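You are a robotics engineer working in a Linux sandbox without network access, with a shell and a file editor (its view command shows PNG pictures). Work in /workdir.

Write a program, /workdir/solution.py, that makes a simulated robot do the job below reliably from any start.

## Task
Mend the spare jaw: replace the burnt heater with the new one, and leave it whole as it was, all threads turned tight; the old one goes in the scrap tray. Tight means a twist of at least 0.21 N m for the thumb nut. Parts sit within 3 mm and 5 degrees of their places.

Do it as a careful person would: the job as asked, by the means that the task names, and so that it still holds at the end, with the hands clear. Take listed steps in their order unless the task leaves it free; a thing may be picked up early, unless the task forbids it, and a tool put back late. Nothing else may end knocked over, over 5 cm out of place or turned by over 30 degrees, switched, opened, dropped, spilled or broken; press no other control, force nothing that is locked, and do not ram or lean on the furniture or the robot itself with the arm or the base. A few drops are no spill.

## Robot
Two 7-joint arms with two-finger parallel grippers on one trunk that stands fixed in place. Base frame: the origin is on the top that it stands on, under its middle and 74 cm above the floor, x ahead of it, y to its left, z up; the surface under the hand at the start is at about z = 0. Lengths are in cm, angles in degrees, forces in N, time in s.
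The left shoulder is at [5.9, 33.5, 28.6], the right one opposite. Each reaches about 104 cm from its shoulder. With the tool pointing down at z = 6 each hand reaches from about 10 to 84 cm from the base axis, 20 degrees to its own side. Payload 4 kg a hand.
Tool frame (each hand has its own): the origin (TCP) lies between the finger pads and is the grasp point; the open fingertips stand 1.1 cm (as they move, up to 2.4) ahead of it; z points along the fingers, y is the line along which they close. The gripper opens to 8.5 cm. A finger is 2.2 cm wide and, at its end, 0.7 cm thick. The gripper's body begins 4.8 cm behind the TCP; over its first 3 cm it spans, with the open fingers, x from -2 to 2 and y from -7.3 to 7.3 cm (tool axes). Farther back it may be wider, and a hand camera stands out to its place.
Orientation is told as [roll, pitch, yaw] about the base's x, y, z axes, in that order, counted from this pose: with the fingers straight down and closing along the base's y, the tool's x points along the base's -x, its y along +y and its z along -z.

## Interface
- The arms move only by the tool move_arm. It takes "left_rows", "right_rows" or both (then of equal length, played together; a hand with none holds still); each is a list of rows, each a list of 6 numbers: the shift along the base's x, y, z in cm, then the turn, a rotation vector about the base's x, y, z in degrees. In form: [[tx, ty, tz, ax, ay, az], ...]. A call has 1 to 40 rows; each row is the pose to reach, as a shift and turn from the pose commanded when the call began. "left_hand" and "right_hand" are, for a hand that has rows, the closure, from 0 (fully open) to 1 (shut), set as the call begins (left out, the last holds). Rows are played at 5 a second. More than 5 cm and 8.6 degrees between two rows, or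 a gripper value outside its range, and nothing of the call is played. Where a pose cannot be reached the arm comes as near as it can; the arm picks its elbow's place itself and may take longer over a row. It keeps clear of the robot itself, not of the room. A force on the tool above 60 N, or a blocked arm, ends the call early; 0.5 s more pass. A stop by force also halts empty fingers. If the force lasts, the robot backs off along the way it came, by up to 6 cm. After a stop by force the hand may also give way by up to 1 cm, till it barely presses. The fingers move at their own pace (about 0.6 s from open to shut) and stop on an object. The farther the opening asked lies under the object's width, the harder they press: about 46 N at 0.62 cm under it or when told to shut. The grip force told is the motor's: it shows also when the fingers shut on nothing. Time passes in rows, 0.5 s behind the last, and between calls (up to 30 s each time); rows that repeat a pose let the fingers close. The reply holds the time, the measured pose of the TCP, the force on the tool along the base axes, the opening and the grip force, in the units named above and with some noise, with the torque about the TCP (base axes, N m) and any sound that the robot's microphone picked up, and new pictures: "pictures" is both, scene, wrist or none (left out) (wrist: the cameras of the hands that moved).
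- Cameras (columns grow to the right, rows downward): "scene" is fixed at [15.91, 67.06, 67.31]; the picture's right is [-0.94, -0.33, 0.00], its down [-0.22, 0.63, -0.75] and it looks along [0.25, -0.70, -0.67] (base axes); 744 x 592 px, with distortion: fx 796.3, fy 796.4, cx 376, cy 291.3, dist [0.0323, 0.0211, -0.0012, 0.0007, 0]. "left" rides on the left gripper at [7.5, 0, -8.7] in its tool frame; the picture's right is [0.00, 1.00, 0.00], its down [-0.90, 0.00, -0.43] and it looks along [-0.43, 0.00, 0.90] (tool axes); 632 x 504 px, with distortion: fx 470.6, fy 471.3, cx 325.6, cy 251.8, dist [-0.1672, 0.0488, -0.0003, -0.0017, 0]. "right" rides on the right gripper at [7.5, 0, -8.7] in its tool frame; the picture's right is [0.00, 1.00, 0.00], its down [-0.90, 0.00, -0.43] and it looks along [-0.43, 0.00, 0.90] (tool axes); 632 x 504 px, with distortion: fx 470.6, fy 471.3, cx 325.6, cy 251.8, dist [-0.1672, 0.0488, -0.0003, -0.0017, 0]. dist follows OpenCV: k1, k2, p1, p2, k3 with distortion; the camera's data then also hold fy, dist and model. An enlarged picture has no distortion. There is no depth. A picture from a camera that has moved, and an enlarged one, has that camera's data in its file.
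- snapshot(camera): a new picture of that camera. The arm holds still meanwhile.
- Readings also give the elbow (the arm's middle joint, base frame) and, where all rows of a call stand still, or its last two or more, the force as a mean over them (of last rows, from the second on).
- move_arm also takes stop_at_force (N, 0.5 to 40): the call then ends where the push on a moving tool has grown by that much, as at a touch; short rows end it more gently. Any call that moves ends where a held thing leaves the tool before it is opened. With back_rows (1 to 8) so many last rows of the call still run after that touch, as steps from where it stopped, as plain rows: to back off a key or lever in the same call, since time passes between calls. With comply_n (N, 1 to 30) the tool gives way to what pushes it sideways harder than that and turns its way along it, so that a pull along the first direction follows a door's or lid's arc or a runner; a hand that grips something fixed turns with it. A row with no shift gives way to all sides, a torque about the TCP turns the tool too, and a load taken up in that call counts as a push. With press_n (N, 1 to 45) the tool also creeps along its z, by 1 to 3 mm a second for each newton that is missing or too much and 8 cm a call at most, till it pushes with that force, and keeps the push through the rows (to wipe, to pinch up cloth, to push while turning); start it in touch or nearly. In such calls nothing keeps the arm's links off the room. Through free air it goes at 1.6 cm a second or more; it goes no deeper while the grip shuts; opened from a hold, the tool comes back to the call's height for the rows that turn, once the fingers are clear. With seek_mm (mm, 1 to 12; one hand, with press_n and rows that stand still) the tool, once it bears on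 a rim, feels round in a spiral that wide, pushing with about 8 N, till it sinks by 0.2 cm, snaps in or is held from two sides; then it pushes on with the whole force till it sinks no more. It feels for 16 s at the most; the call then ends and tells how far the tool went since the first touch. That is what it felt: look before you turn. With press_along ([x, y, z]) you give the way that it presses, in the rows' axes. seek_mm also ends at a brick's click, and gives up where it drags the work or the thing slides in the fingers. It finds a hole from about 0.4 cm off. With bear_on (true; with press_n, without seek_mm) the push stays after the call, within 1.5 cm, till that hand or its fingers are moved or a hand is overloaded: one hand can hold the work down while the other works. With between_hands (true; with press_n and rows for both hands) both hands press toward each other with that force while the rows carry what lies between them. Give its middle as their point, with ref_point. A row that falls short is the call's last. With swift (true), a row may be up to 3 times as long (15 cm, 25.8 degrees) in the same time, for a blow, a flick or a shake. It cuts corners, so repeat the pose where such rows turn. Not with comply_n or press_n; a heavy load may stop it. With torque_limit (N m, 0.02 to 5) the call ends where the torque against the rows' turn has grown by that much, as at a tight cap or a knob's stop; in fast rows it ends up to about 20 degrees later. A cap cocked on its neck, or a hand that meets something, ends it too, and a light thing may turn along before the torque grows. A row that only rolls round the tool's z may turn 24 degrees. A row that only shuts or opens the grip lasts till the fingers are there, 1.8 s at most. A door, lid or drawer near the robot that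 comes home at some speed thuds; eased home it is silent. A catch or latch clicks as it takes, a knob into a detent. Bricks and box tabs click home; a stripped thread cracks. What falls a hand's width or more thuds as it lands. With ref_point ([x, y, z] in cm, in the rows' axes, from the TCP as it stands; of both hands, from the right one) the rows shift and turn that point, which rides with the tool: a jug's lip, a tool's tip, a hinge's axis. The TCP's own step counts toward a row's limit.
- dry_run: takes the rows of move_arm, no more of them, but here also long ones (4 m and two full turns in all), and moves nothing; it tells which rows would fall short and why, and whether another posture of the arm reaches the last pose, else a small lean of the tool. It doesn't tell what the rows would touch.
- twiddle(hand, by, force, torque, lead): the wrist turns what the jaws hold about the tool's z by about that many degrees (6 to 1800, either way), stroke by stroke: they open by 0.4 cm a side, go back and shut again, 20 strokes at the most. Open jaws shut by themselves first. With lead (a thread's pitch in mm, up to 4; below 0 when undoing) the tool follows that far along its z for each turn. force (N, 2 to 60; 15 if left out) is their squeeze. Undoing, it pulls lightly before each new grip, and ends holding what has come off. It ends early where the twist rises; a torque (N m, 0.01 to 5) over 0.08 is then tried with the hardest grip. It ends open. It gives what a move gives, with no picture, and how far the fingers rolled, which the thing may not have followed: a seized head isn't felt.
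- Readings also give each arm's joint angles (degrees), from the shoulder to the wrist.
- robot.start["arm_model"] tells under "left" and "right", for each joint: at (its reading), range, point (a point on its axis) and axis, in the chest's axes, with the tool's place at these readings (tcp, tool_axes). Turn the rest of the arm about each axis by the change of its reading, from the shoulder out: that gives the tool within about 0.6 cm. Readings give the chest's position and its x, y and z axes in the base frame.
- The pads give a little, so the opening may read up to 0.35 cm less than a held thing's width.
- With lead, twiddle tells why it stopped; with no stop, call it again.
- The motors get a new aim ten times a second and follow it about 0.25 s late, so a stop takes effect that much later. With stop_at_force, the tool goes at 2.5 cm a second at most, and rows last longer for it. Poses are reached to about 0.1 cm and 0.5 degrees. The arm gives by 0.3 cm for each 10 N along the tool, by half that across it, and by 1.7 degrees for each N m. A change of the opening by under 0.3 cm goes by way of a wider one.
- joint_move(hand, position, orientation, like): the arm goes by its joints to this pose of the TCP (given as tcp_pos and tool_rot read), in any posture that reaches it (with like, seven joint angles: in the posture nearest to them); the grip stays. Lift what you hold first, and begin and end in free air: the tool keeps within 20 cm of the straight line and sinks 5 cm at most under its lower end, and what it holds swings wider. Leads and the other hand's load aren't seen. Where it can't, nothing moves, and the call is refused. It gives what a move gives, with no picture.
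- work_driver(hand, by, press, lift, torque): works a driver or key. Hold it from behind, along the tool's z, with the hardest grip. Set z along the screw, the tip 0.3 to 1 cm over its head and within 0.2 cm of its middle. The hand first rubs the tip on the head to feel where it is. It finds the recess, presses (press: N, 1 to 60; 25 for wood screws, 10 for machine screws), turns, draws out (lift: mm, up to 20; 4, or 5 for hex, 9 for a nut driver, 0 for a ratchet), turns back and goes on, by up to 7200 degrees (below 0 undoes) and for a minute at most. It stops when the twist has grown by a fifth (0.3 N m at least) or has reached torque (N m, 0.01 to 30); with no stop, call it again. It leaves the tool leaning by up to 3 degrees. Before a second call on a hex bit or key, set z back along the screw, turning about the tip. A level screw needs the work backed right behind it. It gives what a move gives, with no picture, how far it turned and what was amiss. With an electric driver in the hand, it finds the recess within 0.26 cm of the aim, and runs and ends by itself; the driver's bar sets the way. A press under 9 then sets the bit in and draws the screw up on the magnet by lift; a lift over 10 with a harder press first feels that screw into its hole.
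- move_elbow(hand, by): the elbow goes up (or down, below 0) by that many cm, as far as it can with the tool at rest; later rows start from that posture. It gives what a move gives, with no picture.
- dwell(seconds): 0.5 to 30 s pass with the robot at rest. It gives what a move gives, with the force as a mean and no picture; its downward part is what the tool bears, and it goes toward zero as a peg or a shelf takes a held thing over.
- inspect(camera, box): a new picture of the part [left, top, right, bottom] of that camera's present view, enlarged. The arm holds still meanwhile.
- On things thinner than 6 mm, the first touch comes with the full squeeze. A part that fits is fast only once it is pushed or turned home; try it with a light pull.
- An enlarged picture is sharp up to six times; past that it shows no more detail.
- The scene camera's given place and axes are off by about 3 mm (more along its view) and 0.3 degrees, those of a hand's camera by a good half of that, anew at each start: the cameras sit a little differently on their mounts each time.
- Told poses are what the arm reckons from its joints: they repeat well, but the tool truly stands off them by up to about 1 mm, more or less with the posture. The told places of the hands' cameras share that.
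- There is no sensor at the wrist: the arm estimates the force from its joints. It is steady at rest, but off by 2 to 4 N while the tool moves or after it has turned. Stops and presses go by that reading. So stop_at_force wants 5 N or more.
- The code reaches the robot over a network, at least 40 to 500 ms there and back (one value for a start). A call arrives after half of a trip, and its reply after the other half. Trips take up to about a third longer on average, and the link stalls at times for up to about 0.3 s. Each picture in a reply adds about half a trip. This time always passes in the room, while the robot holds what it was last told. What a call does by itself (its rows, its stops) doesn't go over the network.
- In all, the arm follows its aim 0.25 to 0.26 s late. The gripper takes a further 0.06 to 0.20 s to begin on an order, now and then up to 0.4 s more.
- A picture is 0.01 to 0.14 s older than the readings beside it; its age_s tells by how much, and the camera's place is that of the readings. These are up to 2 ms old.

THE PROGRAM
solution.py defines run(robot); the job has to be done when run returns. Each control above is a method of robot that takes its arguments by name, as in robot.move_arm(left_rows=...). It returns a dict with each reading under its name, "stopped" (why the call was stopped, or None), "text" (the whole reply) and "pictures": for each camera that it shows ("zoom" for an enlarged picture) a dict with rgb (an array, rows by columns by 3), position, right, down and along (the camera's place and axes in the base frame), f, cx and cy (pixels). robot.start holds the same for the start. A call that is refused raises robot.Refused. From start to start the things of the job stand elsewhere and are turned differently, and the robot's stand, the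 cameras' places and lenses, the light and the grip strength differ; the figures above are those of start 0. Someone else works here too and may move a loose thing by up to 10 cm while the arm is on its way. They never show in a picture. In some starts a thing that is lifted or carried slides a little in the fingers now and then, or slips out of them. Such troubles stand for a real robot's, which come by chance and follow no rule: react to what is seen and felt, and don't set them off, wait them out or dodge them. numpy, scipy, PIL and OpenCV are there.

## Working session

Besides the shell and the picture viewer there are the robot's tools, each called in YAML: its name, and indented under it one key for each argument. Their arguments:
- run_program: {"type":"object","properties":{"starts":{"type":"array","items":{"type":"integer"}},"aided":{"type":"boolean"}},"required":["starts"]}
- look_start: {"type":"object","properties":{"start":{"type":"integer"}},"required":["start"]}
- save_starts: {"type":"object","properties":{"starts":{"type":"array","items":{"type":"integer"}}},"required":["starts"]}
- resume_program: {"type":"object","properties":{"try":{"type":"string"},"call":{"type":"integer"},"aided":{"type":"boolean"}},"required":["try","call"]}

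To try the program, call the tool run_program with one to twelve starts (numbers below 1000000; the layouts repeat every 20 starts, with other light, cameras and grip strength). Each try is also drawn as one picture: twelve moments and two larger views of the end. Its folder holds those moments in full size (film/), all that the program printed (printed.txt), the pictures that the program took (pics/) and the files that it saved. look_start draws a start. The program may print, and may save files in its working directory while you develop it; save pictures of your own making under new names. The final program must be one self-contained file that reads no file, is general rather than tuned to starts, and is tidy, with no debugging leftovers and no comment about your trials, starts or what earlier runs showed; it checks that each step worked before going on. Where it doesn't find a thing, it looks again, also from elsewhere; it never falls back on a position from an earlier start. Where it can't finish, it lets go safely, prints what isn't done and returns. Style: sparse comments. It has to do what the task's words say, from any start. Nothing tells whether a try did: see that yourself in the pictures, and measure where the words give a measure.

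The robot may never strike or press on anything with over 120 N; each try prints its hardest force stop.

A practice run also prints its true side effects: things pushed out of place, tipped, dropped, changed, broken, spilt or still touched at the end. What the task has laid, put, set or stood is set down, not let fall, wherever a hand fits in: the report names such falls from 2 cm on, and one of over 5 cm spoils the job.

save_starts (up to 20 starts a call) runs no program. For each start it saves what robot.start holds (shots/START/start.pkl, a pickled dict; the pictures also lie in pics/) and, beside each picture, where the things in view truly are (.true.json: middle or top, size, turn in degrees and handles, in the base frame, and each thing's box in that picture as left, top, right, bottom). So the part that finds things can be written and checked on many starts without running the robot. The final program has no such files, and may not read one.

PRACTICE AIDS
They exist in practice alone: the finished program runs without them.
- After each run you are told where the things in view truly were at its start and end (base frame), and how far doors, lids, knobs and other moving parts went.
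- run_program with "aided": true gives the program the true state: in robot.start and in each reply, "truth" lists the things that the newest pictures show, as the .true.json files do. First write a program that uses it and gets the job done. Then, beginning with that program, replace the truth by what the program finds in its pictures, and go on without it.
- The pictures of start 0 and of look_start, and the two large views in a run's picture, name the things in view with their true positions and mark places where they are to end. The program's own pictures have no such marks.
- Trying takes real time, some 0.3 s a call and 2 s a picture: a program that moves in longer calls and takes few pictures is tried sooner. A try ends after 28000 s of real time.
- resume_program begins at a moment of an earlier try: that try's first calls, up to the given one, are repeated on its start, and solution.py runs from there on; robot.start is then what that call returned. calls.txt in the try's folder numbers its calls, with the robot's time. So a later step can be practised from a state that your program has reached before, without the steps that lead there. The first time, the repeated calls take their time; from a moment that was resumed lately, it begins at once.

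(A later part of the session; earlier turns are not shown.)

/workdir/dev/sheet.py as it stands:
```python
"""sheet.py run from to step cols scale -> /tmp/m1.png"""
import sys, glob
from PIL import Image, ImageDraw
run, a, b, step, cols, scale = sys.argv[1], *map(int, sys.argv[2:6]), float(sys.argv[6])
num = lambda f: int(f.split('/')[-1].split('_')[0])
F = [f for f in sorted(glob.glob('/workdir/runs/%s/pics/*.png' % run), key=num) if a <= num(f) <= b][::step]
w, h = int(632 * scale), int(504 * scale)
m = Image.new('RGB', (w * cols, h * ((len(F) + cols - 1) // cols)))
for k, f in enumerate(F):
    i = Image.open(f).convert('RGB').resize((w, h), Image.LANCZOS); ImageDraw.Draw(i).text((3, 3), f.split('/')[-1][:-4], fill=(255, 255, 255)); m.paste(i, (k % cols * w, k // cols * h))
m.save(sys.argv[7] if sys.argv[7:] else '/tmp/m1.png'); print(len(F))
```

View /tmp/m1.png

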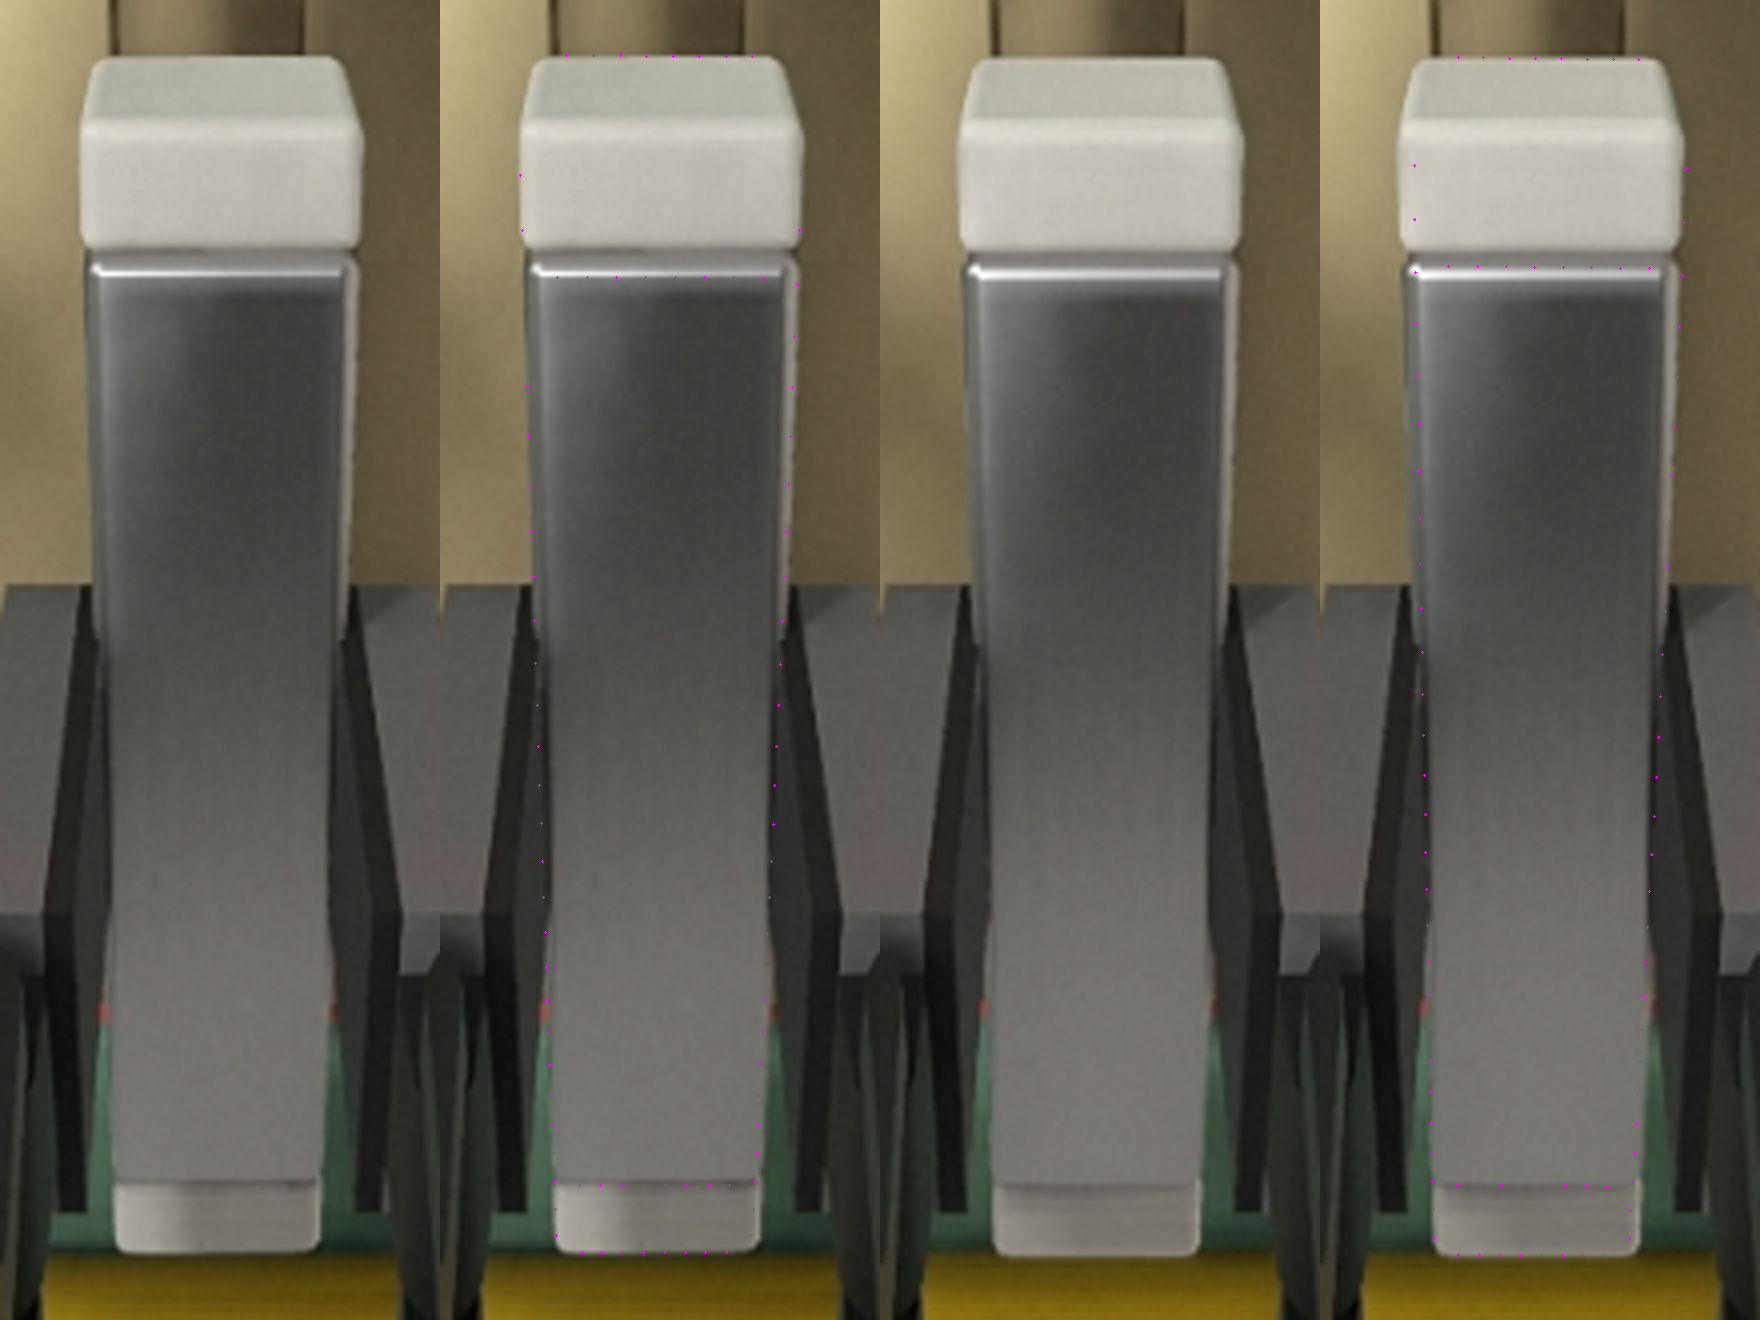

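```bash
cd /workdir; cat > /tmp/a.py <<'E'
import glob,re,json,numpy as np,collections
np.set_printoptions(precision=2,suppress=True,linewidth=170)
S=collections.defaultdict(list); N=collections.defaultdict(list)
for d in sorted(glob.glob('/workdir/runs/02[234]_*')):
    L=open(d+'/log.txt').read().split('\n'); ctx=None; first=False
    for i,l in enumerate(L):
        m=re.match(r'>> (\w+) (.*?)<',l)
        if m:
            ctx=m[1]; first=True
            if ctx=='fit': N[m[2]].append([d[-3:],0]); cur=N[m[2]][-1]
        m=re.match(r'  = fit_held (.*?) \[.*?\] -> \((\[.*?\]) ([0-9.]+)\)',l)
        if m:
            ver='verify_seat' in ' '.join(L[i+1:i+4])
            if ctx=='fit' and not ver: cur[1]+=1
            if first or ver: S[m[1],'verify' if ver else ctx].append([*json.loads(m[2]),float(m[3])])
            first=False
for k,v in sorted(S.items()):
    v=np.array(v); print(k,len(v),'\n  along',np.percentile(v[:,0],[0,10,50,90,100]),'across',np.percentile(v[:,1],[0,50,100]),'up',np.percentile(v[:,2],[0,10,50,90,100]),'\n  pitch',np.percentile(v[:,3],[0,10,50,90,100]),'q',np.percentile(v[:,5],[0,10,50]))
for k,v in N.items(): print(k,len(v),[x for x in v if x[1]>1])
print(np.array(S['new heater','fit'])[:,[0,2,3,5]].T)
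E
python /tmp/a.py; python dev/sheet.py 025_start805 225 520 2 6 0.4
```

```text
('burnt heater', 'set_down') 29 
  along [-0.21 -0.09  0.01  0.14  0.28] across [-0.05 -0.02  0.05] up [-0.25 -0.21 -0.01  0.16  0.26] 
  pitch [-1.94 -1.8  -1.29  0.74  1.5 ] q [0.69 0.71 0.78]
('crimp bar', 'fit') 15 
  along [-0.1  -0.06  0.02  0.08  0.12] across [-0.01  0.    0.35] up [-0.04  0.02  0.05  0.11  0.11] 
  pitch [-0.51 -0.24 -0.06  0.14  0.33] q [0.54 0.87 0.92]
('crimp bar', 'set_down') 19 
  along [-0.06 -0.02  0.    0.1   0.14] across [-0.01  0.    0.66] up [-0.36 -0.05  0.05  0.1   0.14] 
  pitch [-2.96 -0.36 -0.04  0.34  1.86] q [0.37 0.55 0.89]
('crimp bar', 'verify') 15 
  along [-0.11 -0.09 -0.07 -0.01  0.04] across [-0.12 -0.02  0.05] up [0.04 0.05 0.08 0.1  0.11] 
  pitch [-0.01  0.    0.17  0.32  0.34] q [0.83 0.84 0.88]
('new heater', 'fit') 18 
  along [-0.1  -0.06  0.01  0.13  0.15] across [-0.03  0.01  0.04] up [-0.2  -0.15 -0.01  0.09  0.15] 
  pitch [-1.27 -0.97  0.84  1.43  1.53] q [0.73 0.77 0.88]
('new heater', 'set_down') 10 
  along [-0.1  -0.03  0.05  0.08  0.13] across [-0.05 -0.01  0.04] up [-0.26 -0.19 -0.05  0.18  0.23] 
  pitch [-1.82 -1.82  0.33  1.09  2.21] q [0.68 0.75 0.89]
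('new heater', 'verify') 18 
  along [-0.2  -0.12 -0.01  0.03  0.11] across [-0.11  0.    0.07] up [0.   0.01 0.08 0.22 0.37] 
  pitch [-1.02 -0.45  0.99  2.27  2.68] q [0.71 0.78 0.83]
('spacer sleeve', 'fit') 36 
  along [-0.09 -0.04  0.01  0.13  0.17] across [-0.04 -0.    0.03] up [-0.07 -0.06  0.01  0.08  0.14] 
  pitch [-0.99 -0.73 -0.15  0.45  0.72] q [0.73 0.76 0.87]
('spacer sleeve', 'set_down') 44 
  along [-0.08 -0.01  0.06  0.14  0.47] across [-0.03  0.    0.24] up [-0.1  -0.06  0.    0.09  0.21] 
  pitch [-1.91 -0.67 -0.29  0.31  0.83] q [0.71 0.78 0.86]
('spacer sleeve', 'verify') 35 
  along [-0.38 -0.2  -0.07  0.01  0.12] across [-0.42 -0.03  0.17] up [-0.04  0.02  0.1   0.2   0.21] 
  pitch [-0.79 -0.49  0.3   1.    1.27] q [0.43 0.52 0.78]
('thumb nut', 'fit') 31 
  along [-0.2  -0.1  -0.01  0.08  0.13] across [-0.01  0.    0.  ] up [-0.02  0.    0.05  0.11  0.13] 
  pitch [-0.25 -0.17  0.1   0.49  0.7 ] q [0.75 0.82 0.87]
('thumb nut', 'set_down') 46 
  along [-0.56 -0.09  0.01  0.08  0.12] across [-0.01  0.    0.27] up [-0.38 -0.07  0.01  0.07  0.09] 
  pitch [-0.68 -0.41 -0.08  0.4   3.03] q [0.31 0.83 0.93]
('thumb nut', 'verify') 28 
  along [-0.11 -0.07 -0.02  0.01  0.04] across [-0.12  0.    0.09] up [-0.06 -0.02  0.04  0.07  0.08] 
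  pitch [-0.48 -0.32  0.06  0.4   0.66] q [0.79 0.84 0.96]
new heater 18 [['604', 2]]
crimp bar 15 []
spacer sleeve 36 [['305', 2], ['301', 2], ['611', 2], ['611', 2], ['612', 2], ['614', 2]]
thumb nut 31 []
[[-0.05  0.04  0.12  0.06  0.    0.01  0.13 -0.03 -0.02  0.1   0.14  0.15 -0.01  0.01  0.02 -0.08  0.01 -0.1 ]
 [-0.19 -0.03 -0.13 -0.2   0.15 -0.01  0.03  0.04 -0.02  0.04 -0.04  0.09  0.1  -0.04 -0.05 -0.04  0.02  0.04]
 [-0.85  0.84 -1.27 -1.24  1.53  0.56  0.63  0.83  1.04  0.75  0.85  1.18  1.47  1.17  0.8   0.9   1.13  1.41]
 [ 0.87  0.88  0.88  0.9   0.9   0.76  0.92  0.93  0.9   0.87  0.89  0.8   0.73  0.85  0.94  0.86  0.96  0.78]]
35
```

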